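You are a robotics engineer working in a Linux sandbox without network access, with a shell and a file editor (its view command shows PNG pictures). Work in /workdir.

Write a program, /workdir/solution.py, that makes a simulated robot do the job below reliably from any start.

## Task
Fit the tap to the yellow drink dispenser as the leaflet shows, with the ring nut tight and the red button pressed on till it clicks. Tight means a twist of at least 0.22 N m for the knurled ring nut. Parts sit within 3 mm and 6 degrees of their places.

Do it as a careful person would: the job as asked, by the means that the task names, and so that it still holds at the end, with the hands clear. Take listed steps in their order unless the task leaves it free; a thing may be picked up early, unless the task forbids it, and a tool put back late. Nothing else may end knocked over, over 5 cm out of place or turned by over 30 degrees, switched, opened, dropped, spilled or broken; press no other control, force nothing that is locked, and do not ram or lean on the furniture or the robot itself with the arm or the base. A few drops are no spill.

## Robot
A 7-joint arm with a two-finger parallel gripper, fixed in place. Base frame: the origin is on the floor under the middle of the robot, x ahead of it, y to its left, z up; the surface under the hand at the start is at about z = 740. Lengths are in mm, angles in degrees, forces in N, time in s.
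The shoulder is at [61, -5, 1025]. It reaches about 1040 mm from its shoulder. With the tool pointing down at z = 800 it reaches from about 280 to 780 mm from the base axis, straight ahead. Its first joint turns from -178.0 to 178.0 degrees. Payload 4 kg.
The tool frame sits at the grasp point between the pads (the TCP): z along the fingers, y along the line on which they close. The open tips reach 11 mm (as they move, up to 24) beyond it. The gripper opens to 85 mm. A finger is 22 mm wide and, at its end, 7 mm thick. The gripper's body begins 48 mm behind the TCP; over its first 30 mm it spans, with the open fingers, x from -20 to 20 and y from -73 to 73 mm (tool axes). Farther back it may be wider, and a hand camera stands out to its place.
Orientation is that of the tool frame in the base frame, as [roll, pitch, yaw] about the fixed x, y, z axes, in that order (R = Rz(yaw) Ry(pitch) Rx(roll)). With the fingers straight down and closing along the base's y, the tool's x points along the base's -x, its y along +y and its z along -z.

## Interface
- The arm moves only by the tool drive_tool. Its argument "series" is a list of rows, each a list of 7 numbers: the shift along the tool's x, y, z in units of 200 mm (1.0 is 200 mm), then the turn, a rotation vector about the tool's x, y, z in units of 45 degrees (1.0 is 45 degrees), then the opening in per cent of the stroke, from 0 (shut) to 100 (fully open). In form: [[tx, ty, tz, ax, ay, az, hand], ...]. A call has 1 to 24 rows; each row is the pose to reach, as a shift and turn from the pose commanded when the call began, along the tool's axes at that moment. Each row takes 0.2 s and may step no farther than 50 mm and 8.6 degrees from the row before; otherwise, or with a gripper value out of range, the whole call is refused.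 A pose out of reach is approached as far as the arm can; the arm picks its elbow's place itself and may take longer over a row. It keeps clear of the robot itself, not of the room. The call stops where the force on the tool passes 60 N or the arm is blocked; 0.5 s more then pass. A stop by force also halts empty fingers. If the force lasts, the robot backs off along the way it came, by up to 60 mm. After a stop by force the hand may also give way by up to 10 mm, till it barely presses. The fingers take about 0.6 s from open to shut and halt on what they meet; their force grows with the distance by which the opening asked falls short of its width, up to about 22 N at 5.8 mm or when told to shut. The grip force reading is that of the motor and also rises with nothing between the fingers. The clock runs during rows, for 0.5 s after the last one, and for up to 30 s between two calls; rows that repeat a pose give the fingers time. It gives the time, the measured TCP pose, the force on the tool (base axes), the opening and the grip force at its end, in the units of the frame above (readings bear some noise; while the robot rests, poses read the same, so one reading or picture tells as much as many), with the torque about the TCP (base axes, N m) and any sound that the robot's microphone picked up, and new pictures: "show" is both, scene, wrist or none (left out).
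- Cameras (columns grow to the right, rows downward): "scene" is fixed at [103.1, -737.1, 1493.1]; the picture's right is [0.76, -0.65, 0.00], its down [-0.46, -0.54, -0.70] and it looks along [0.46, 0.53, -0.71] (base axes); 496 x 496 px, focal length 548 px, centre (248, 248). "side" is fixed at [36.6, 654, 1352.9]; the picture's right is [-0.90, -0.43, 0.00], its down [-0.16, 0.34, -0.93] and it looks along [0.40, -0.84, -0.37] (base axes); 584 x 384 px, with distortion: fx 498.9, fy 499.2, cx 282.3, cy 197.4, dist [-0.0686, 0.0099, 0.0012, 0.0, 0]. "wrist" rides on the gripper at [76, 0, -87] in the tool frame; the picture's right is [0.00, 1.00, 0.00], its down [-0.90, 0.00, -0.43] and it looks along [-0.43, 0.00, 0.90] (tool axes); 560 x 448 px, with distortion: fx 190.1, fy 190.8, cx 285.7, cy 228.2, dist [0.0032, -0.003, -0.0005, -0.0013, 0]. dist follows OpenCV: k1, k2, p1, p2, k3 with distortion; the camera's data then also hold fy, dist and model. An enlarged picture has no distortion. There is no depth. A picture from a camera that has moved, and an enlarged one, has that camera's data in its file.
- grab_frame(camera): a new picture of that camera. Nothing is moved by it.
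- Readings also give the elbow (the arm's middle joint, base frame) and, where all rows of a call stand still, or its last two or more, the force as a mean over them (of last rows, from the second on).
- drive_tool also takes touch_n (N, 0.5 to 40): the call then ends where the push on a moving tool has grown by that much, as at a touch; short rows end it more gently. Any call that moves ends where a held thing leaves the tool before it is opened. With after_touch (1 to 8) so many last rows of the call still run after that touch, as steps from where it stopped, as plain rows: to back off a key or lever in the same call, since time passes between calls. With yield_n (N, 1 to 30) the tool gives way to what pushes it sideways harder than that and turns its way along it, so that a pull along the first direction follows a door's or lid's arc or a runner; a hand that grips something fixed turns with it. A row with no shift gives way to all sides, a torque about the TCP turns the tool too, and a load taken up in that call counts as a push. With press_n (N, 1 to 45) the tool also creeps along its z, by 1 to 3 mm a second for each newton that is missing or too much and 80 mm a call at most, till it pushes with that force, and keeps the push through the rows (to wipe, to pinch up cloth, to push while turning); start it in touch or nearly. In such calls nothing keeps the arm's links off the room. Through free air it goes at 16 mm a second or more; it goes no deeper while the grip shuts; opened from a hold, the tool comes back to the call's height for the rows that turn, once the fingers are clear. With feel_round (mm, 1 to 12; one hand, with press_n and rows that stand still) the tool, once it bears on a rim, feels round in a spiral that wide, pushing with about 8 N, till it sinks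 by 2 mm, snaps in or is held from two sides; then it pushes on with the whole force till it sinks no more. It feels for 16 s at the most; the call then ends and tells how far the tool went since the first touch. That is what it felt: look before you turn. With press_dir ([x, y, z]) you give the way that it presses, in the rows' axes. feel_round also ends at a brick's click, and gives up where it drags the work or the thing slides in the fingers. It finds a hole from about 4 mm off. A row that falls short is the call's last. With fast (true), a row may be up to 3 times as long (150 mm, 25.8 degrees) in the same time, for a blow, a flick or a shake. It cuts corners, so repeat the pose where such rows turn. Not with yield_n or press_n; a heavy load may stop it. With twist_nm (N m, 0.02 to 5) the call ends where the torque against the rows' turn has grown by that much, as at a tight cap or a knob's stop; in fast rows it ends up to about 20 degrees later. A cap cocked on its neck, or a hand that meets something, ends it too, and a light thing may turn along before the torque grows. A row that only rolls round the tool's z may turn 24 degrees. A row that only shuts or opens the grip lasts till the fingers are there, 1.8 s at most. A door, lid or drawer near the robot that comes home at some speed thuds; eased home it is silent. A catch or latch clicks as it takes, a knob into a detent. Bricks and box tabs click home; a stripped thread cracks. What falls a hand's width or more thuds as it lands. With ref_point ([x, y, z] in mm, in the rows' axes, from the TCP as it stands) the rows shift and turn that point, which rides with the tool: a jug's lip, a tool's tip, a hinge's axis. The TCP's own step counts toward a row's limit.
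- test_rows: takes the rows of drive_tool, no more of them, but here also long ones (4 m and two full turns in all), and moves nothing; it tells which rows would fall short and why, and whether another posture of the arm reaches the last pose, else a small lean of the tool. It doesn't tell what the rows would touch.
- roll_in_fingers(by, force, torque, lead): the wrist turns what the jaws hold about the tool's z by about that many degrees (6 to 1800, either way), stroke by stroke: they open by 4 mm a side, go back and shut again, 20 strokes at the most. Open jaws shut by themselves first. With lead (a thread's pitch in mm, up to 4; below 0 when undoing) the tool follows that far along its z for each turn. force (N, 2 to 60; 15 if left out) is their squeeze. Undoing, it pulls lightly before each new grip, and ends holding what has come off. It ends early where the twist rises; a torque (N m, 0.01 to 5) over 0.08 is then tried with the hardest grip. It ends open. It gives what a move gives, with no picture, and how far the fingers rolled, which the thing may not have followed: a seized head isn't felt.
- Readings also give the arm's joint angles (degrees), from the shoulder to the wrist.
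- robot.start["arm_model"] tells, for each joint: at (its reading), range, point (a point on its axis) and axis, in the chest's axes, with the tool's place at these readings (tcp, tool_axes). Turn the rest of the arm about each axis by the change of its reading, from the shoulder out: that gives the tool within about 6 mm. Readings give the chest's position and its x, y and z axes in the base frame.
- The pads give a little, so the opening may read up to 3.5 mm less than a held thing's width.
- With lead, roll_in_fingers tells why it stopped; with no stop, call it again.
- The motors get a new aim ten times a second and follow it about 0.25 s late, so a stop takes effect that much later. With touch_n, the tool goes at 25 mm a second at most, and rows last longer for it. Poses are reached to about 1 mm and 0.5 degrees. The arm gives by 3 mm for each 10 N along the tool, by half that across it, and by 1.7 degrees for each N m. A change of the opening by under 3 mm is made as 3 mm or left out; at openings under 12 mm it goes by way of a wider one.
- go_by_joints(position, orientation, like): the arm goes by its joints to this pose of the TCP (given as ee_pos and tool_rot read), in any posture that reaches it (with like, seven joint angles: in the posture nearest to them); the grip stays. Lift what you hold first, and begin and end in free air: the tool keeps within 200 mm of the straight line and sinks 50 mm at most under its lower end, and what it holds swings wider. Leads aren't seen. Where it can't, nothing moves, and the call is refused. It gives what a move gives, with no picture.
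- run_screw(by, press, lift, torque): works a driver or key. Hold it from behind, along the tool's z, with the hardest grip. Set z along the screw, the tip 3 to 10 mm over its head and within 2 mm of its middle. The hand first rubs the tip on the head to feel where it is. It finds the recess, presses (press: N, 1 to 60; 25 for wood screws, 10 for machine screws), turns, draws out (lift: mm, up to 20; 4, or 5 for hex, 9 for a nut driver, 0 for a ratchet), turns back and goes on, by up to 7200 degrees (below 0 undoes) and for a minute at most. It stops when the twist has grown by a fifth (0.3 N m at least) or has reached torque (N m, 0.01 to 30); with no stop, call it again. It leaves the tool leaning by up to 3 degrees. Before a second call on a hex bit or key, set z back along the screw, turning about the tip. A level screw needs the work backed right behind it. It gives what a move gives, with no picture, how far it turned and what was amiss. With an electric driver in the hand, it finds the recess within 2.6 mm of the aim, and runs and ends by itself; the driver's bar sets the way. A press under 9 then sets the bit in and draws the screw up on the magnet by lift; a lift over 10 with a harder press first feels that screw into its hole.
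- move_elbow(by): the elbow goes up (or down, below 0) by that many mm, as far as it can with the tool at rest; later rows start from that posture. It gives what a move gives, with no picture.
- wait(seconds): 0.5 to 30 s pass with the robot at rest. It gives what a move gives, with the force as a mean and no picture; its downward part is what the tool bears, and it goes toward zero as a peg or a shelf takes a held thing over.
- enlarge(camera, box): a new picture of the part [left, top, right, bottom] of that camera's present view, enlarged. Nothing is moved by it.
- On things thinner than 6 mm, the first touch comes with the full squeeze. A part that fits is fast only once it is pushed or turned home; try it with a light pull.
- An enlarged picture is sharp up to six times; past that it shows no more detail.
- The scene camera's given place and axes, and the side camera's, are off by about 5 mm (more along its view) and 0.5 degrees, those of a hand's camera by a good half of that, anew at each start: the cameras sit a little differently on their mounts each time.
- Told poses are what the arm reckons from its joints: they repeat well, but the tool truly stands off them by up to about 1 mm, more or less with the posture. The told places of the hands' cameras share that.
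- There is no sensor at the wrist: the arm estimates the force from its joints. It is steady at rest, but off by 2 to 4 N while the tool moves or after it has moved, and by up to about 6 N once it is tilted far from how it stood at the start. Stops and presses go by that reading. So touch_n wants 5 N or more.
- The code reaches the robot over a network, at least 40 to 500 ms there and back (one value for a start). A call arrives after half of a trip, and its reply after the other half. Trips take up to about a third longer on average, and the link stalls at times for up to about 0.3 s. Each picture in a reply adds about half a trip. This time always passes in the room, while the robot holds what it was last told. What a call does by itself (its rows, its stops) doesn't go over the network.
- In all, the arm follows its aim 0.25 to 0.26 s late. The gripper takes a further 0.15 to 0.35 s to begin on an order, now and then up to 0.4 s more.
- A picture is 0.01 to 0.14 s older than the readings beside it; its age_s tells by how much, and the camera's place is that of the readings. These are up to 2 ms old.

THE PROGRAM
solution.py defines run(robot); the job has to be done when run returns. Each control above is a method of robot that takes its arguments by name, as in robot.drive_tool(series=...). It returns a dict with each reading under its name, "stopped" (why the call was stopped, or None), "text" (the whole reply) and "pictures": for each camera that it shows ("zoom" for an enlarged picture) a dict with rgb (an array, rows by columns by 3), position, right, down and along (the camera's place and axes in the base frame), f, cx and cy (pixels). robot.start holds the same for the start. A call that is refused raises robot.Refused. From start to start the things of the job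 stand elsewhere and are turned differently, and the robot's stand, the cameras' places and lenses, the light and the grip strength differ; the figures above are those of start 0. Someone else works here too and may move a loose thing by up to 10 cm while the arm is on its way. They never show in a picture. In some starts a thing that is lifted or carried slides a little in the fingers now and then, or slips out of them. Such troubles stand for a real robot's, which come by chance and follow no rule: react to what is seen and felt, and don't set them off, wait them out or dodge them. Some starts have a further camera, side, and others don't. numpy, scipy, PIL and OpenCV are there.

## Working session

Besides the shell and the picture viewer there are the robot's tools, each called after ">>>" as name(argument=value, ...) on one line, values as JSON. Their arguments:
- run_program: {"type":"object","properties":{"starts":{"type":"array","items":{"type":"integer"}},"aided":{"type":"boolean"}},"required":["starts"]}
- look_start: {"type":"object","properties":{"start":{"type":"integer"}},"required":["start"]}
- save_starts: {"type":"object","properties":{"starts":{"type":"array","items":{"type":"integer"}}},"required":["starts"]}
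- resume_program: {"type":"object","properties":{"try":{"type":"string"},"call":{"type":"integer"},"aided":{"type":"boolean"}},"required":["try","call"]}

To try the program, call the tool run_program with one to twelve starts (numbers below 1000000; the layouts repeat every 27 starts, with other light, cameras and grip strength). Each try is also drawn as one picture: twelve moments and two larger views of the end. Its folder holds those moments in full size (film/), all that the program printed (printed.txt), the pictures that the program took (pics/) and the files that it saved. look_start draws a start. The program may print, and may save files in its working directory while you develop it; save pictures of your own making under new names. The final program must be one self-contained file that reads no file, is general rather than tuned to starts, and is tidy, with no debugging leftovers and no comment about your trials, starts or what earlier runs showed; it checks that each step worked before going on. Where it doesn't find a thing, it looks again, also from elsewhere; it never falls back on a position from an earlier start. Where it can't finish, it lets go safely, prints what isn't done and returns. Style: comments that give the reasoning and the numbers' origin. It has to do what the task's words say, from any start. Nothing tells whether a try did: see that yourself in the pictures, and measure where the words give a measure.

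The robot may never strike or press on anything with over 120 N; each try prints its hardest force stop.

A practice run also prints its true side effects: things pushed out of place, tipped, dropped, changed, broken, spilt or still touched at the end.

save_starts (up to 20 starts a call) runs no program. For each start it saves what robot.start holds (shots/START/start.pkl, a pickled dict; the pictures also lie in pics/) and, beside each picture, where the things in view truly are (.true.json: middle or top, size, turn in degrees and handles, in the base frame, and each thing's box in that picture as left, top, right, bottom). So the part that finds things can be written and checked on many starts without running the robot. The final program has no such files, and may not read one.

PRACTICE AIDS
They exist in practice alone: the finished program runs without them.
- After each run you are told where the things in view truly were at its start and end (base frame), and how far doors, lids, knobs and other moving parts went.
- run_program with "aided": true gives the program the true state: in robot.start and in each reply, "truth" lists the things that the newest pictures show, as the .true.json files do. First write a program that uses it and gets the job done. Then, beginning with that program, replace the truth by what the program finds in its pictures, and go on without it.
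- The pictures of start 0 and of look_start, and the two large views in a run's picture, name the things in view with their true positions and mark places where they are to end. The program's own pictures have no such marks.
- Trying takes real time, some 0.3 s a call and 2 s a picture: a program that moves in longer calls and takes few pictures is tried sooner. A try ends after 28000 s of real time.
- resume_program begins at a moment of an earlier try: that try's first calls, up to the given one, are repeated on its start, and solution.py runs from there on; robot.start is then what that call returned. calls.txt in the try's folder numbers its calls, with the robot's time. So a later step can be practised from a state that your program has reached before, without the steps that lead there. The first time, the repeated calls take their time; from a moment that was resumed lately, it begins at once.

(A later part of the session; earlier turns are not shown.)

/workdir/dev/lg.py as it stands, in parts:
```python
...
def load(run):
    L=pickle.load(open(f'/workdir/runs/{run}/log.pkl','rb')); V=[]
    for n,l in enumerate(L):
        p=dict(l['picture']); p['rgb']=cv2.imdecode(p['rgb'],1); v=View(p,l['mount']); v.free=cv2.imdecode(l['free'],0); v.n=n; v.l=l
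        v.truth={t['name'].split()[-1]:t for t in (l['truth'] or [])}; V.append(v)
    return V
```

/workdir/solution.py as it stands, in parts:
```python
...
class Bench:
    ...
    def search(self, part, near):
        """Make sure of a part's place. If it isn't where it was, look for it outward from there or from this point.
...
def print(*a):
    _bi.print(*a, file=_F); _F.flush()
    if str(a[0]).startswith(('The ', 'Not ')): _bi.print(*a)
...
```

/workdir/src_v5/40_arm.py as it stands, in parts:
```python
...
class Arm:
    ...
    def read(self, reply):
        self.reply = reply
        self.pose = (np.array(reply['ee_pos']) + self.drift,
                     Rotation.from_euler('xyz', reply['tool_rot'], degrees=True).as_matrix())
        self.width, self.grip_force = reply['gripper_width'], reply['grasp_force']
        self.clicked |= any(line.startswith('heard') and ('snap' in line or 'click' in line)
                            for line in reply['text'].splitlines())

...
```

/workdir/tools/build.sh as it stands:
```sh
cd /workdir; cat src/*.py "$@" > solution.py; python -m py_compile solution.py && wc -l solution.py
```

View /workdir/runs/051_start70/film.png

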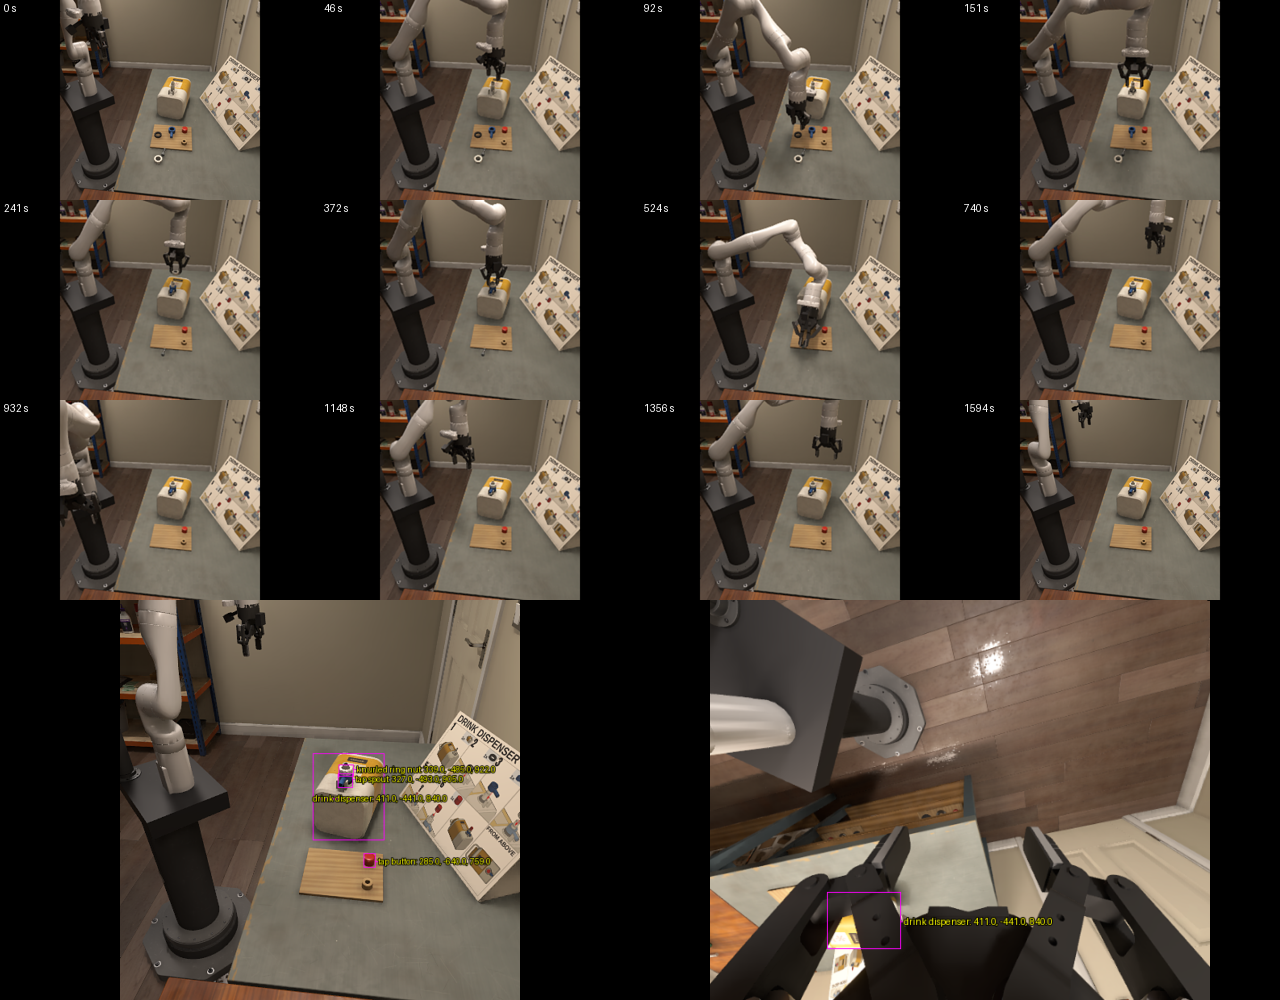

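```bash
cd /workdir && for s in 42 151 178; do echo == $s; awk '/> fit_part valve/{p=1} /> fit_part button/{p=0} p' runs/051_start$s/trace.txt | grep -E "spot|< (confirm|choose_grasp|inspect|take|place|set_down|pick|hover|on_stub)|heard|stopped" | cut -c1-220; done
```

```text
== 42
    spot [63, 64] valve stem 0.54@0[ 552 -628  760]
  < confirm True [ 551.67 -627.56  740.  ] axis [0. 0. 1.]
  < choose_grasp [ 550.99 -626.37  798.44] polar [ -8.11  -2.12 -14.85] pitch 15
  < hover True
  < choose_grasp [ 552.11 -625.86  798.43] polar [ -8.19  -2.14 -14.85] pitch 15
  < inspect True [-14.25   0.26  57.32] axis [ 0.26  0.   -0.97] x [ 0.48 -0.87  0.13] n 4
  < take True
  < pick True
  < inspect True [-27.93  -0.2   56.85] axis [ 0.53  0.   -0.85] x [ 0.42 -0.87  0.27] n 1
  < place False
  < set_down None
    spot [69, 70, 71] valve stem 0.56@85[ 490 -444  754] 0.54@84[ 490 -444  754] 0.21@7[ 501 -438  759]
  < confirm True [ 476.53 -458.22  752.76] axis [0.69 0.72 0.09]
  < choose_grasp [ 507.32 -425.94  774.58] polar [-90.07 -40.     0.05] pitch 45
  < hover True
    spot [72] holder 0.82@0[ 549 -522  756]
  < choose_grasp [ 506.99 -425.84  774.58] polar [-90.22 -40.     0.15] pitch 45
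  < inspect True [19.92  0.39 45.91] axis [-0.71  0.   -0.71] x [-0.71 -0.    0.71] n 4
  < take True
  < pick True
  < place False
  < set_down None
    spot [75, 76, 77] valve stem 0.82@0[ 495 -440  768]
  < confirm True [ 494.76 -439.7   748.  ] axis [0. 0. 1.]
  < choose_grasp [ 494.76 -439.7   804.4 ] polar [90.3  0.  -0. ] pitch 0
  < hover True
    spot [78] button 0.82@0[ 557 -446  759]
    spot [78] holder 0.81@0[ 549 -521  756]
  < choose_grasp [ 494.44 -439.46  804.4 ] polar [90.31  0.   -0.  ] pitch 0
  < inspect True [-0.82  0.23 56.04] axis [-0. -0. -1.] x [ 0.71  0.7  -0.  ] n 4
  < take True
  < pick True
  < inspect True [-0.65  0.06 56.2 ] axis [-0. -0. -1.] x [ 0.71  0.7  -0.  ] n 5
  < inspect True [-0.56 -0.13 56.36] axis [-0. -0. -1.] x [ 0.71  0.7  -0.  ] n 6
  < place True
  < on_stub [-0.41 -0.46  1.03] 0.0
== 151
    spot [51, 52] valve stem 0.28@0[ 110 -684  767]
  < confirm False
    spot [53] valve stem 0.58@85[ 127 -672  746] 0.48@0[ 101 -681  767] 0.36@180[ 110 -681  767]
    spot [54, 55, 56] valve stem 0.47@86[ 128 -672  743] 0.44@85[ 128 -672  746] 0.33@176[ 115 -681  761]
  < confirm True [ 144.39 -659.99  741.2 ] axis [-0.81 -0.58  0.07]
  < choose_grasp [ 125.48 -673.55  762.04] polar [-59.92 -38.33 -22.2 ] pitch 130
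  < hover True
  < choose_grasp [ 124.72 -673.31  765.29] polar [-59.92 -38.33 -22.19] pitch 130
  < inspect True [-30.95  -0.34  -1.32] axis [0.77 0.   0.64] x [-0.64 -0.    0.77] n 4
  < take True
  < pick True
  < place False
      #285 drive 14 553.1 [164.5, -576.7, 1027.8] [-171.0, -35.3, 157.8] F [-0.5, 0.0, -2.5] Tz 0.08 w 0.0 25.8 j7 -105.6 heard: thud stopped in row 14: the held thing left the tool; the commanded pose is now the measure
  < set_down None
    spot [60] valve stem 0.30@85[ 438 -408  890]
    spot [61] valve stem 0.33@0[ 440 -423  903] 0.33@85[ 421 -448  890]
    spot [62] valve stem 0.60@85[ 250 -612  754] 0.34@0[ 221 -693  759] 0.30@180[ 222 -691  759]
    spot [63, 64, 65] valve stem 0.54@85[ 251 -612  754] 0.53@86[ 251 -611  752] 0.22@7[ 262 -620  759]
  < confirm True [ 231.75 -605.18  752.03] axis [ 0.94 -0.32  0.09]
  < choose_grasp [ 260.85 -615.05  773.92] polar [53.17  8.   -5.99] pitch 95
  < hover True
    spot [66] button 0.88@0[ 286 -641  759]
    spot [66] holder 0.81@0[ 231 -693  755]
  < choose_grasp [ 260.93 -614.63  773.95] polar [51.18  7.79 -6.27] pitch 95
  < inspect True [-34.04   0.03  15.73] axis [ 1.   -0.    0.09] x [-0.09 -0.    1.  ] n 4
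  < take True
  < pick True
  < place False
  < set_down None
    spot [69, 70, 71] valve stem 0.59@85[ 169 -584  754] 0.58@85[ 169 -584  752] 0.33@6[ 160 -587  736]
  < confirm True [ 188.06 -579.06  752.03] axis [-0.96 -0.25  0.09]
  < choose_grasp [ 144.88 -590.25  773.85] polar [96.35 39.75  4.42] pitch 45
  < hover True
    spot [72] button 0.91@0[ 286 -640  759]
    spot [72] holder 0.88@0[ 231 -692  755]
  < choose_grasp [ 145.53 -589.82  773.88] polar [96.46 39.75  4.5 ] pitch 45
  < inspect True [20.46 -0.02 45.48] axis [-0.7   0.   -0.71] x [-0.71 -0.    0.71] n 4
  < take True
  < pick True
  < place False
  < set_down None
    spot [75, 76, 77] valve stem 0.84@0[ 168 -580  767]
  < confirm True [ 167.9  -579.74  747.27] axis [0. 0. 1.]
  < choose_grasp [ 167.9  -579.74  803.67] polar [86.96  0.   -0.  ] pitch 0
  < hover True
    spot [78] holder 0.32@0[ 231 -683  755]
  < choose_grasp [ 167.84 -579.31  803.7 ] polar [86.95  0.   -0.  ] pitch 0
  < inspect True [-0.58 -0.03 57.19] axis [ 0.  0. -1.] x [0.99 0.14 0.  ] n 4
  < take True
  < pick True
  < inspect True [ 0.09 -0.01 57.95] axis [-0.  0. -1.] x [ 0.99  0.14 -0.  ] n 5
  < inspect True [-0.09 -0.04 58.08] axis [-0.  0. -1.] x [ 0.99  0.14 -0.  ] n 6
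  < place True
  < on_stub [-0.71 -0.71  1.59] 0.0
== 178
    spot [51] valve stem 0.47@0[ 100 -682  769] 0.33@180[ 110 -681  769]
    spot [52, 53, 54] valve stem 0.39@90[ 124 -675  745] 0.38@85[ 123 -675  747] 0.36@180[ 114 -682  761]
  < confirm True [ 140.27 -662.94  744.63] axis [-0.81 -0.59 -0.  ]
  < choose_grasp [ 121.79 -676.53  762.89] polar [-58.87 -38.32 -23.14] pitch 135
  < hover True
  < choose_grasp [ 125.3  -673.73  762.91] polar [-59.13 -38.43 -22.97] pitch 135
  < inspect True [-30.74  -0.43  -1.25] axis [0.79 0.   0.61] x [-0.61 -0.    0.79] n 1
  < take True
  < pick True
  < place False
      #285 drive 20 529.0 [163.1, -578.2, 870.0] [-177.2, -36.5, 160.0] F [0.8, 0.7, 3.6] Tz 0.18 w 0.0 30.0 j7 -109.6 heard: thud, thud stopped in row 20: the held thing left the tool; the commanded pose is now the meas
  < set_down None
    spot [58] valve stem 0.56@85[  50 -546  747] 0.44@0[  59 -560  769] 0.33@180[  64 -554  769]
    spot [59, 60, 61] valve stem 0.46@80[  50 -546  746] 0.45@85[  49 -546  747] 0.29@180[  36 -539  761]
  < confirm True [  31.89 -538.43  742.71] axis [ 0.9  -0.39  0.17]
  < choose_grasp [  72.89 -556.25  765.06] polar [-114.81  -36.28   16.77] pitch 40
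  < hover True
  < choose_grasp [  73.72 -554.07  767.38] polar [-111.66  -37.15   14.75] pitch 40
  < inspect True [20.49  0.44 46.45] axis [-0.7   0.   -0.71] x [-0.71  0.    0.7 ] n 1
  < take True
  < pick True
  < place False
  < set_down None
    spot [65, 66, 67] valve stem 0.84@0[ 169 -582  769]
  < confirm True [ 168.64 -581.59  748.77] axis [0. 0. 1.]
  < choose_grasp [ 168.64 -581.59  805.17] polar [86.92  0.   -0.  ] pitch 0
  < hover True
    spot [68] holder 0.32@0[ 154 -579  757]
  < choose_grasp [ 168.34 -581.07  805.2 ] polar [86.94  0.   -0.  ] pitch 0
  < inspect True [ 0.01  0.25 56.42] axis [-0.  0. -1.] x [ 0.99  0.14 -0.  ] n 4
  < take True
  < pick True
      #339 drive 20 673.3 [213.9, -564.8, 1012.8] [-179.8, -0.2, -22.0] F [-1.6, 2.1, -1.0] Tz -0.1 w 0.0 30.3 j7 62.1 heard: thud stopped in row 8: the held thing left the tool; the commanded pose is now the measured on
  < inspect False
  < place False
    spot [71] valve stem 0.35@85[ 329 -401  891]
    spot [72] valve stem 0.29@85[ 441 -414  891] 0.28@0[ 449 -422  905]
    spot [73] valve stem 0.81@0[ 199 -573  769]
    spot [74, 75, 76] valve stem 0.84@0[ 200 -572  769]
  < confirm True [ 199.7  -571.86  748.77] axis [0. 0. 1.]
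  < choose_grasp [ 199.7  -571.86  805.17] polar [-88.73   0.    -0.  ] pitch 0
  < hover True
    spot [77] button 0.90@0[ 292 -644  752]
    spot [77] holder 0.92@0[ 230 -694  757]
  < choose_grasp [ 199.81 -571.42  805.2 ] polar [-88.75   0.    -0.  ] pitch 0
  < inspect True [-0.06 -0.16 56.55] axis [-0.  0. -1.] x [-0.97 -0.26  0.  ] n 4
  < take True
  < pick True
  < inspect True [-0.06 -0.26 56.8 ] axis [-0.  0. -1.] x [-0.97 -0.26  0.  ] n 5
  < inspect True [-0.27 -0.09 56.78] axis [-0.01  0.   -1.  ] x [-0.97 -0.26  0.  ] n 6
  < place True
  < on_stub [ 0.36  0.48 -1.78] 0.0
```

```bash
cd /workdir && sh tools/build.sh && cmp solution.py solution_12of12.py.keep && echo "solution.py is the clean build again"; cat > dev/t54.py <<'E'
import glob,re,collections
S=collections.defaultdict(lambda:[0,0]); runs=collections.Counter()
for f in sorted(glob.glob('/workdir/runs/0[2-5]*/trace.txt')):
    if int(f.split('/')[3][:3])<26: continue
    cur=None; pitch=0
    for ln in open(f):
        m=re.search(r'< choose_grasp .* pitch (\d+)',ln)
        if m: pitch=int(m.group(1))
        m=re.search(r'> take (.*) #',ln)
        if m: cur=(m.group(1),'axial' if pitch<=25 else 'oblique' if pitch<70 else 'across' if pitch<110 else 'back'); S[cur][0]+=1
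        if 'DROP' in ln and cur: S[cur][0]-=1; cur=None
        if 'left the tool' in ln and cur: S[cur][1]+=1; runs[f]+=1; cur=None
for k in sorted(S): print(k,S[k],'%.0f%%'%(100*S[k][1]/max(S[k][0],1)))
print(collections.Counter(runs.values()), len([f for f in glob.glob('/workdir/runs/0[2-5]*/trace.txt') if int(f.split('/')[3][:3])>=26]))
E
python dev/t54.py
```

```text
1603 solution.py
solution.py is the clean build again
('button', 'across') [1, 0] 0%
('button', 'axial') [72, 6] 8%
('button', 'back') [6, 1] 17%
('button', 'oblique') [9, 2] 22%
('ring nut', 'across') [6, 1] 17%
('ring nut', 'axial') [104, 11] 11%
('ring nut', 'back') [18, 1] 6%
('ring nut', 'oblique') [17, 1] 6%
('seal', 'axial') [125, 25] 20%
('seal', 'back') [1, 0] 0%
('seal', 'oblique') [2, 1] 50%
('spout', 'axial') [94, 2] 2%
('spout', 'oblique') [4, 0] 0%
('valve stem', 'across') [1, 0] 0%
('valve stem', 'axial') [76, 5] 7%
('valve stem', 'back') [7, 3] 43%
('valve stem', 'oblique') [13, 3] 23%
Counter({1: 30, 2: 9, 3: 3, 5: 1}) 106
```

```bash
cd /workdir && cat > dev/t55.py <<'E'
import glob,re
for f in sorted(glob.glob('/workdir/runs/0[2-5]*/trace.txt')):
    if int(f.split('/')[3][:3])<26: continue
    cur=None; L=open(f).read().split('\n')
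    for i,ln in enumerate(L):
        m=re.search(r'> take (.*) #',ln)
        if m: cur=m.group(1)
        if 'DROP' in ln: cur=None
        if 'left the tool' in ln and cur=='seal':
            m=re.search(r'drive (\d+) (\S+) \[.*?, .*?, (.*?)\].* w (\S+) (\S+) j7 \S+(.*?)stopped in row (\d+)',ln)
            nxt=next((l.strip() for l in L[i+1:] if re.search('< (place|take|set_down)',l)),'')
            prev=next((re.search(r' w (\S+ \S+)',l).group(1) for l in L[i-1::-1] if ' drive ' in l),'')
            print(f.split('/')[3],'rows',m.group(1),'row',m.group(7),'z',m.group(3),'w',m.group(4),m.group(5),'before',prev,m.group(6),nxt); cur=None
E
python dev/t55.py
```

```text
026_start29 rows 2 row 2 z 907.3 w 33.3 4.0 before 48.0 0.1   < take True
030_start54 rows 17 row 8 z 981.2 w 31.2 0.0 before 32.4 3.9  heard: thud  < place False
030_start54 rows 2 row 2 z 771.0 w 31.7 5.3 before 47.5 0.0   < take True
032_start67 rows 20 row 8 z 981.3 w 31.1 0.0 before 32.5 4.4  heard: thud  < place False
033_start82 rows 2 row 2 z 771.1 w 32.4 3.5 before 48.0 0.1   < take True
033_start85 rows 2 row 2 z 771.6 w 33.6 3.4 before 48.1 0.1   < take True
034_start91 rows 2 row 2 z 772.3 w 32.7 2.9 before 47.9 0.0   < take True
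035_start113 rows 2 row 2 z 772.5 w 33.3 4.0 before 47.9 0.1   < take True
037_start121 rows 3 row 3 z 970.5 w 31.4 0.1 before 32.7 3.6   < place False
041_start136 rows 20 row 16 z 1029.1 w 31.9 0.0 before 33.1 3.0  heard: thud, thud  < place False
041_start141 rows 2 row 2 z 771.3 w 34.0 6.9 before 48.0 0.0   < take True
043_start139 rows 2 row 2 z 817.1 w 32.4 2.9 before 32.4 2.5   < take True
043_start141 rows 2 row 2 z 772.0 w 34.0 1.2 before 48.0 0.0   < take True
043_start146 rows 15 row 15 z 932.7 w 31.3 0.0 before 32.4 2.7  heard: thud  < place False
043_start148 rows 17 row 17 z 979.4 w 31.2 0.0 before 32.7 3.0   < place False
044_start140 rows 2 row 2 z 769.7 w 33.2 4.1 before 48.0 0.0   < take True
044_start145 rows 20 row 12 z 983.3 w 31.2 0.1 before 32.4 2.5  heard: thud  < place False
044_start149 rows 2 row 2 z 773.7 w 33.2 4.4 before 48.0 0.0   < take True
044_start162 rows 17 row 9 z 978.7 w 31.2 0.0 before 32.5 3.0  heard: thud  < place False
045_start167 rows 2 row 2 z 771.4 w 34.0 5.8 before 48.0 0.0   < take True
045_start168 rows 4 row 2 z 778.3 w 32.8 2.9 before 32.0 17.8   < take True
047_start189 rows 2 row 2 z 819.7 w 32.3 3.2 before 32.3 3.8   < take True
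047_start190 rows 2 row 2 z 771.7 w 32.8 3.8 before 48.0 0.0   < take True
047_start191 rows 5 row 5 z 977.1 w 31.2 0.1 before 32.8 2.9   < place False
051_start44 rows 2 row 2 z 771.5 w 32.9 3.0 before 47.9 0.1   < take True
051_start49 rows 11 row 4 z 962.8 w 32.3 2.8 before 32.3 3.6   < place True
```

```bash
cd /workdir && cat > dev/t56.py <<'E'
import pickle,glob,numpy as np,re
from scipy.spatial.transform import Rotation as R
seen={}
for f in sorted(glob.glob('/workdir/runs/0[3-5]*/log.pkl')):
    s=int(re.search(r'start(\d+)',f).group(1))%27
    if s in seen: continue
    L=pickle.load(open(f,'rb')); T={}
    for l in L[:30]:
        for t in l['truth'] or []: T.setdefault(t['name'].split()[-1],t)
    if 'leaflet' not in T: 
        for l in L:
            for t in l['truth'] or []:
                if 'leaflet' in t['name']: T['leaflet']=t
    if 'leaflet' not in T or 'seal' not in T: continue
    seen[s]=1; lf=T['leaflet']; c=np.array(lf['centre'][:2]); a=np.radians(lf['yaw']); u=np.array([np.cos(a),np.sin(a)]); v=np.array([-u[1],u[0]])
    def d(p):
        q=np.array(p[:2])-c; return np.hypot(max(abs(q@u)-lf['size'][0]/2,0),max(abs(q@v)-lf['size'][1]/2,0))
    print(s,lf['size'],lf.get('tilt'),'r_min %.0f'%d([60,0]),{k:(round(d(T[k]['centre'])),round(np.hypot(T[k]['centre'][0]-60,T[k]['centre'][1]))) for k in ('seal','spout','nut','stem','button') if k in T})
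E
python dev/t56.py
```

```text
0 [420.0, 193.0, 265.0] 0 r_min 696 {'seal': (278, 536), 'spout': (214, 606), 'nut': (207, 711), 'stem': (265, 682), 'button': (155, 638)}
3 [420.0, 193.0, 265.0] 0 r_min 765 {'seal': (237, 619), 'spout': (211, 589), 'nut': (213, 752), 'stem': (271, 720), 'button': (141, 659)}
1 [420.0, 193.0, 265.0] 0 r_min 718 {'seal': (264, 523), 'spout': (201, 582), 'nut': (181, 707), 'stem': (255, 650), 'button': (152, 620)}
5 [420.0, 193.0, 265.0] 0 r_min 731 {'seal': (293, 592), 'spout': (234, 652), 'nut': (300, 711), 'stem': (212, 766), 'button': (171, 691)}
2 [420.0, 193.0, 265.0] 0 r_min 613 {'seal': (286, 548), 'spout': (229, 606), 'nut': (285, 646), 'stem': (236, 713), 'button': (160, 666)}
4 [420.0, 193.0, 265.0] 0 r_min 742 {'seal': (247, 544), 'spout': (184, 606), 'nut': (130, 767), 'stem': (167, 689), 'button': (128, 647)}
6 [420.0, 193.0, 265.0] 0 r_min 647 {'seal': (338, 509), 'spout': (278, 564), 'nut': (274, 699), 'stem': (337, 655), 'button': (220, 615)}
7 [420.0, 193.0, 265.0] 0 r_min 665 {'seal': (270, 517), 'spout': (207, 575), 'nut': (204, 627), 'stem': (152, 699), 'button': (149, 607)}
8 [420.0, 193.0, 265.0] 0 r_min 735 {'seal': (259, 560), 'spout': (207, 623), 'nut': (293, 724), 'stem': (335, 678), 'button': (141, 665)}
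9 [420.0, 193.0, 265.0] 0 r_min 620 {'seal': (285, 440), 'spout': (226, 501), 'nut': (298, 571), 'stem': (208, 644), 'button': (159, 574)}
10 [420.0, 193.0, 265.0] 0 r_min 689 {'seal': (276, 521), 'spout': (229, 581), 'nut': (333, 661), 'stem': (301, 692), 'button': (174, 631)}
11 [420.0, 193.0, 265.0] 0 r_min 531 {'seal': (305, 489), 'spout': (256, 548), 'nut': (326, 638), 'stem': (285, 582), 'button': (203, 584)}
12 [420.0, 193.0, 265.0] 0 r_min 771 {'seal': (311, 562), 'spout': (311, 612), 'nut': (265, 737), 'stem': (204, 715), 'button': (193, 679)}
13 [420.0, 193.0, 265.0] 0 r_min 625 {'seal': (331, 445), 'spout': (275, 506), 'nut': (288, 626), 'stem': (231, 665), 'button': (210, 545)}
14 [420.0, 193.0, 265.0] 0 r_min 764 {'seal': (308, 572), 'spout': (323, 612), 'nut': (211, 792), 'stem': (306, 705), 'button': (189, 695)}
16 [420.0, 193.0, 265.0] 0 r_min 703 {'seal': (325, 589), 'spout': (258, 635), 'nut': (359, 688), 'stem': (325, 675), 'button': (193, 679)}
15 [420.0, 193.0, 265.0] 0 r_min 676 {'seal': (256, 617), 'spout': (260, 668), 'nut': (316, 705), 'stem': (225, 797), 'button': (195, 667)}
17 [420.0, 193.0, 265.0] 0 r_min 671 {'seal': (319, 516), 'spout': (258, 571), 'nut': (289, 611), 'stem': (234, 696), 'button': (196, 622)}
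19 [420.0, 193.0, 265.0] 0 r_min 806 {'seal': (333, 599), 'spout': (274, 667), 'nut': (345, 716), 'stem': (278, 743), 'button': (210, 703)}
22 [420.0, 193.0, 265.0] 0 r_min 710 {'seal': (298, 540), 'spout': (239, 601), 'nut': (220, 731), 'stem': (345, 610), 'button': (165, 649)}
```

```bash
cd /workdir && cmp solution.py solution_12of12.py.keep && echo same && wc -l solution.py && awk 'length>120' solution.py | wc -l && grep -n "open(\|pickle\|imwrite\|truth\|_DROPS\|_CAP" solution.py | head
```

```text
same
1603 solution.py
0
```

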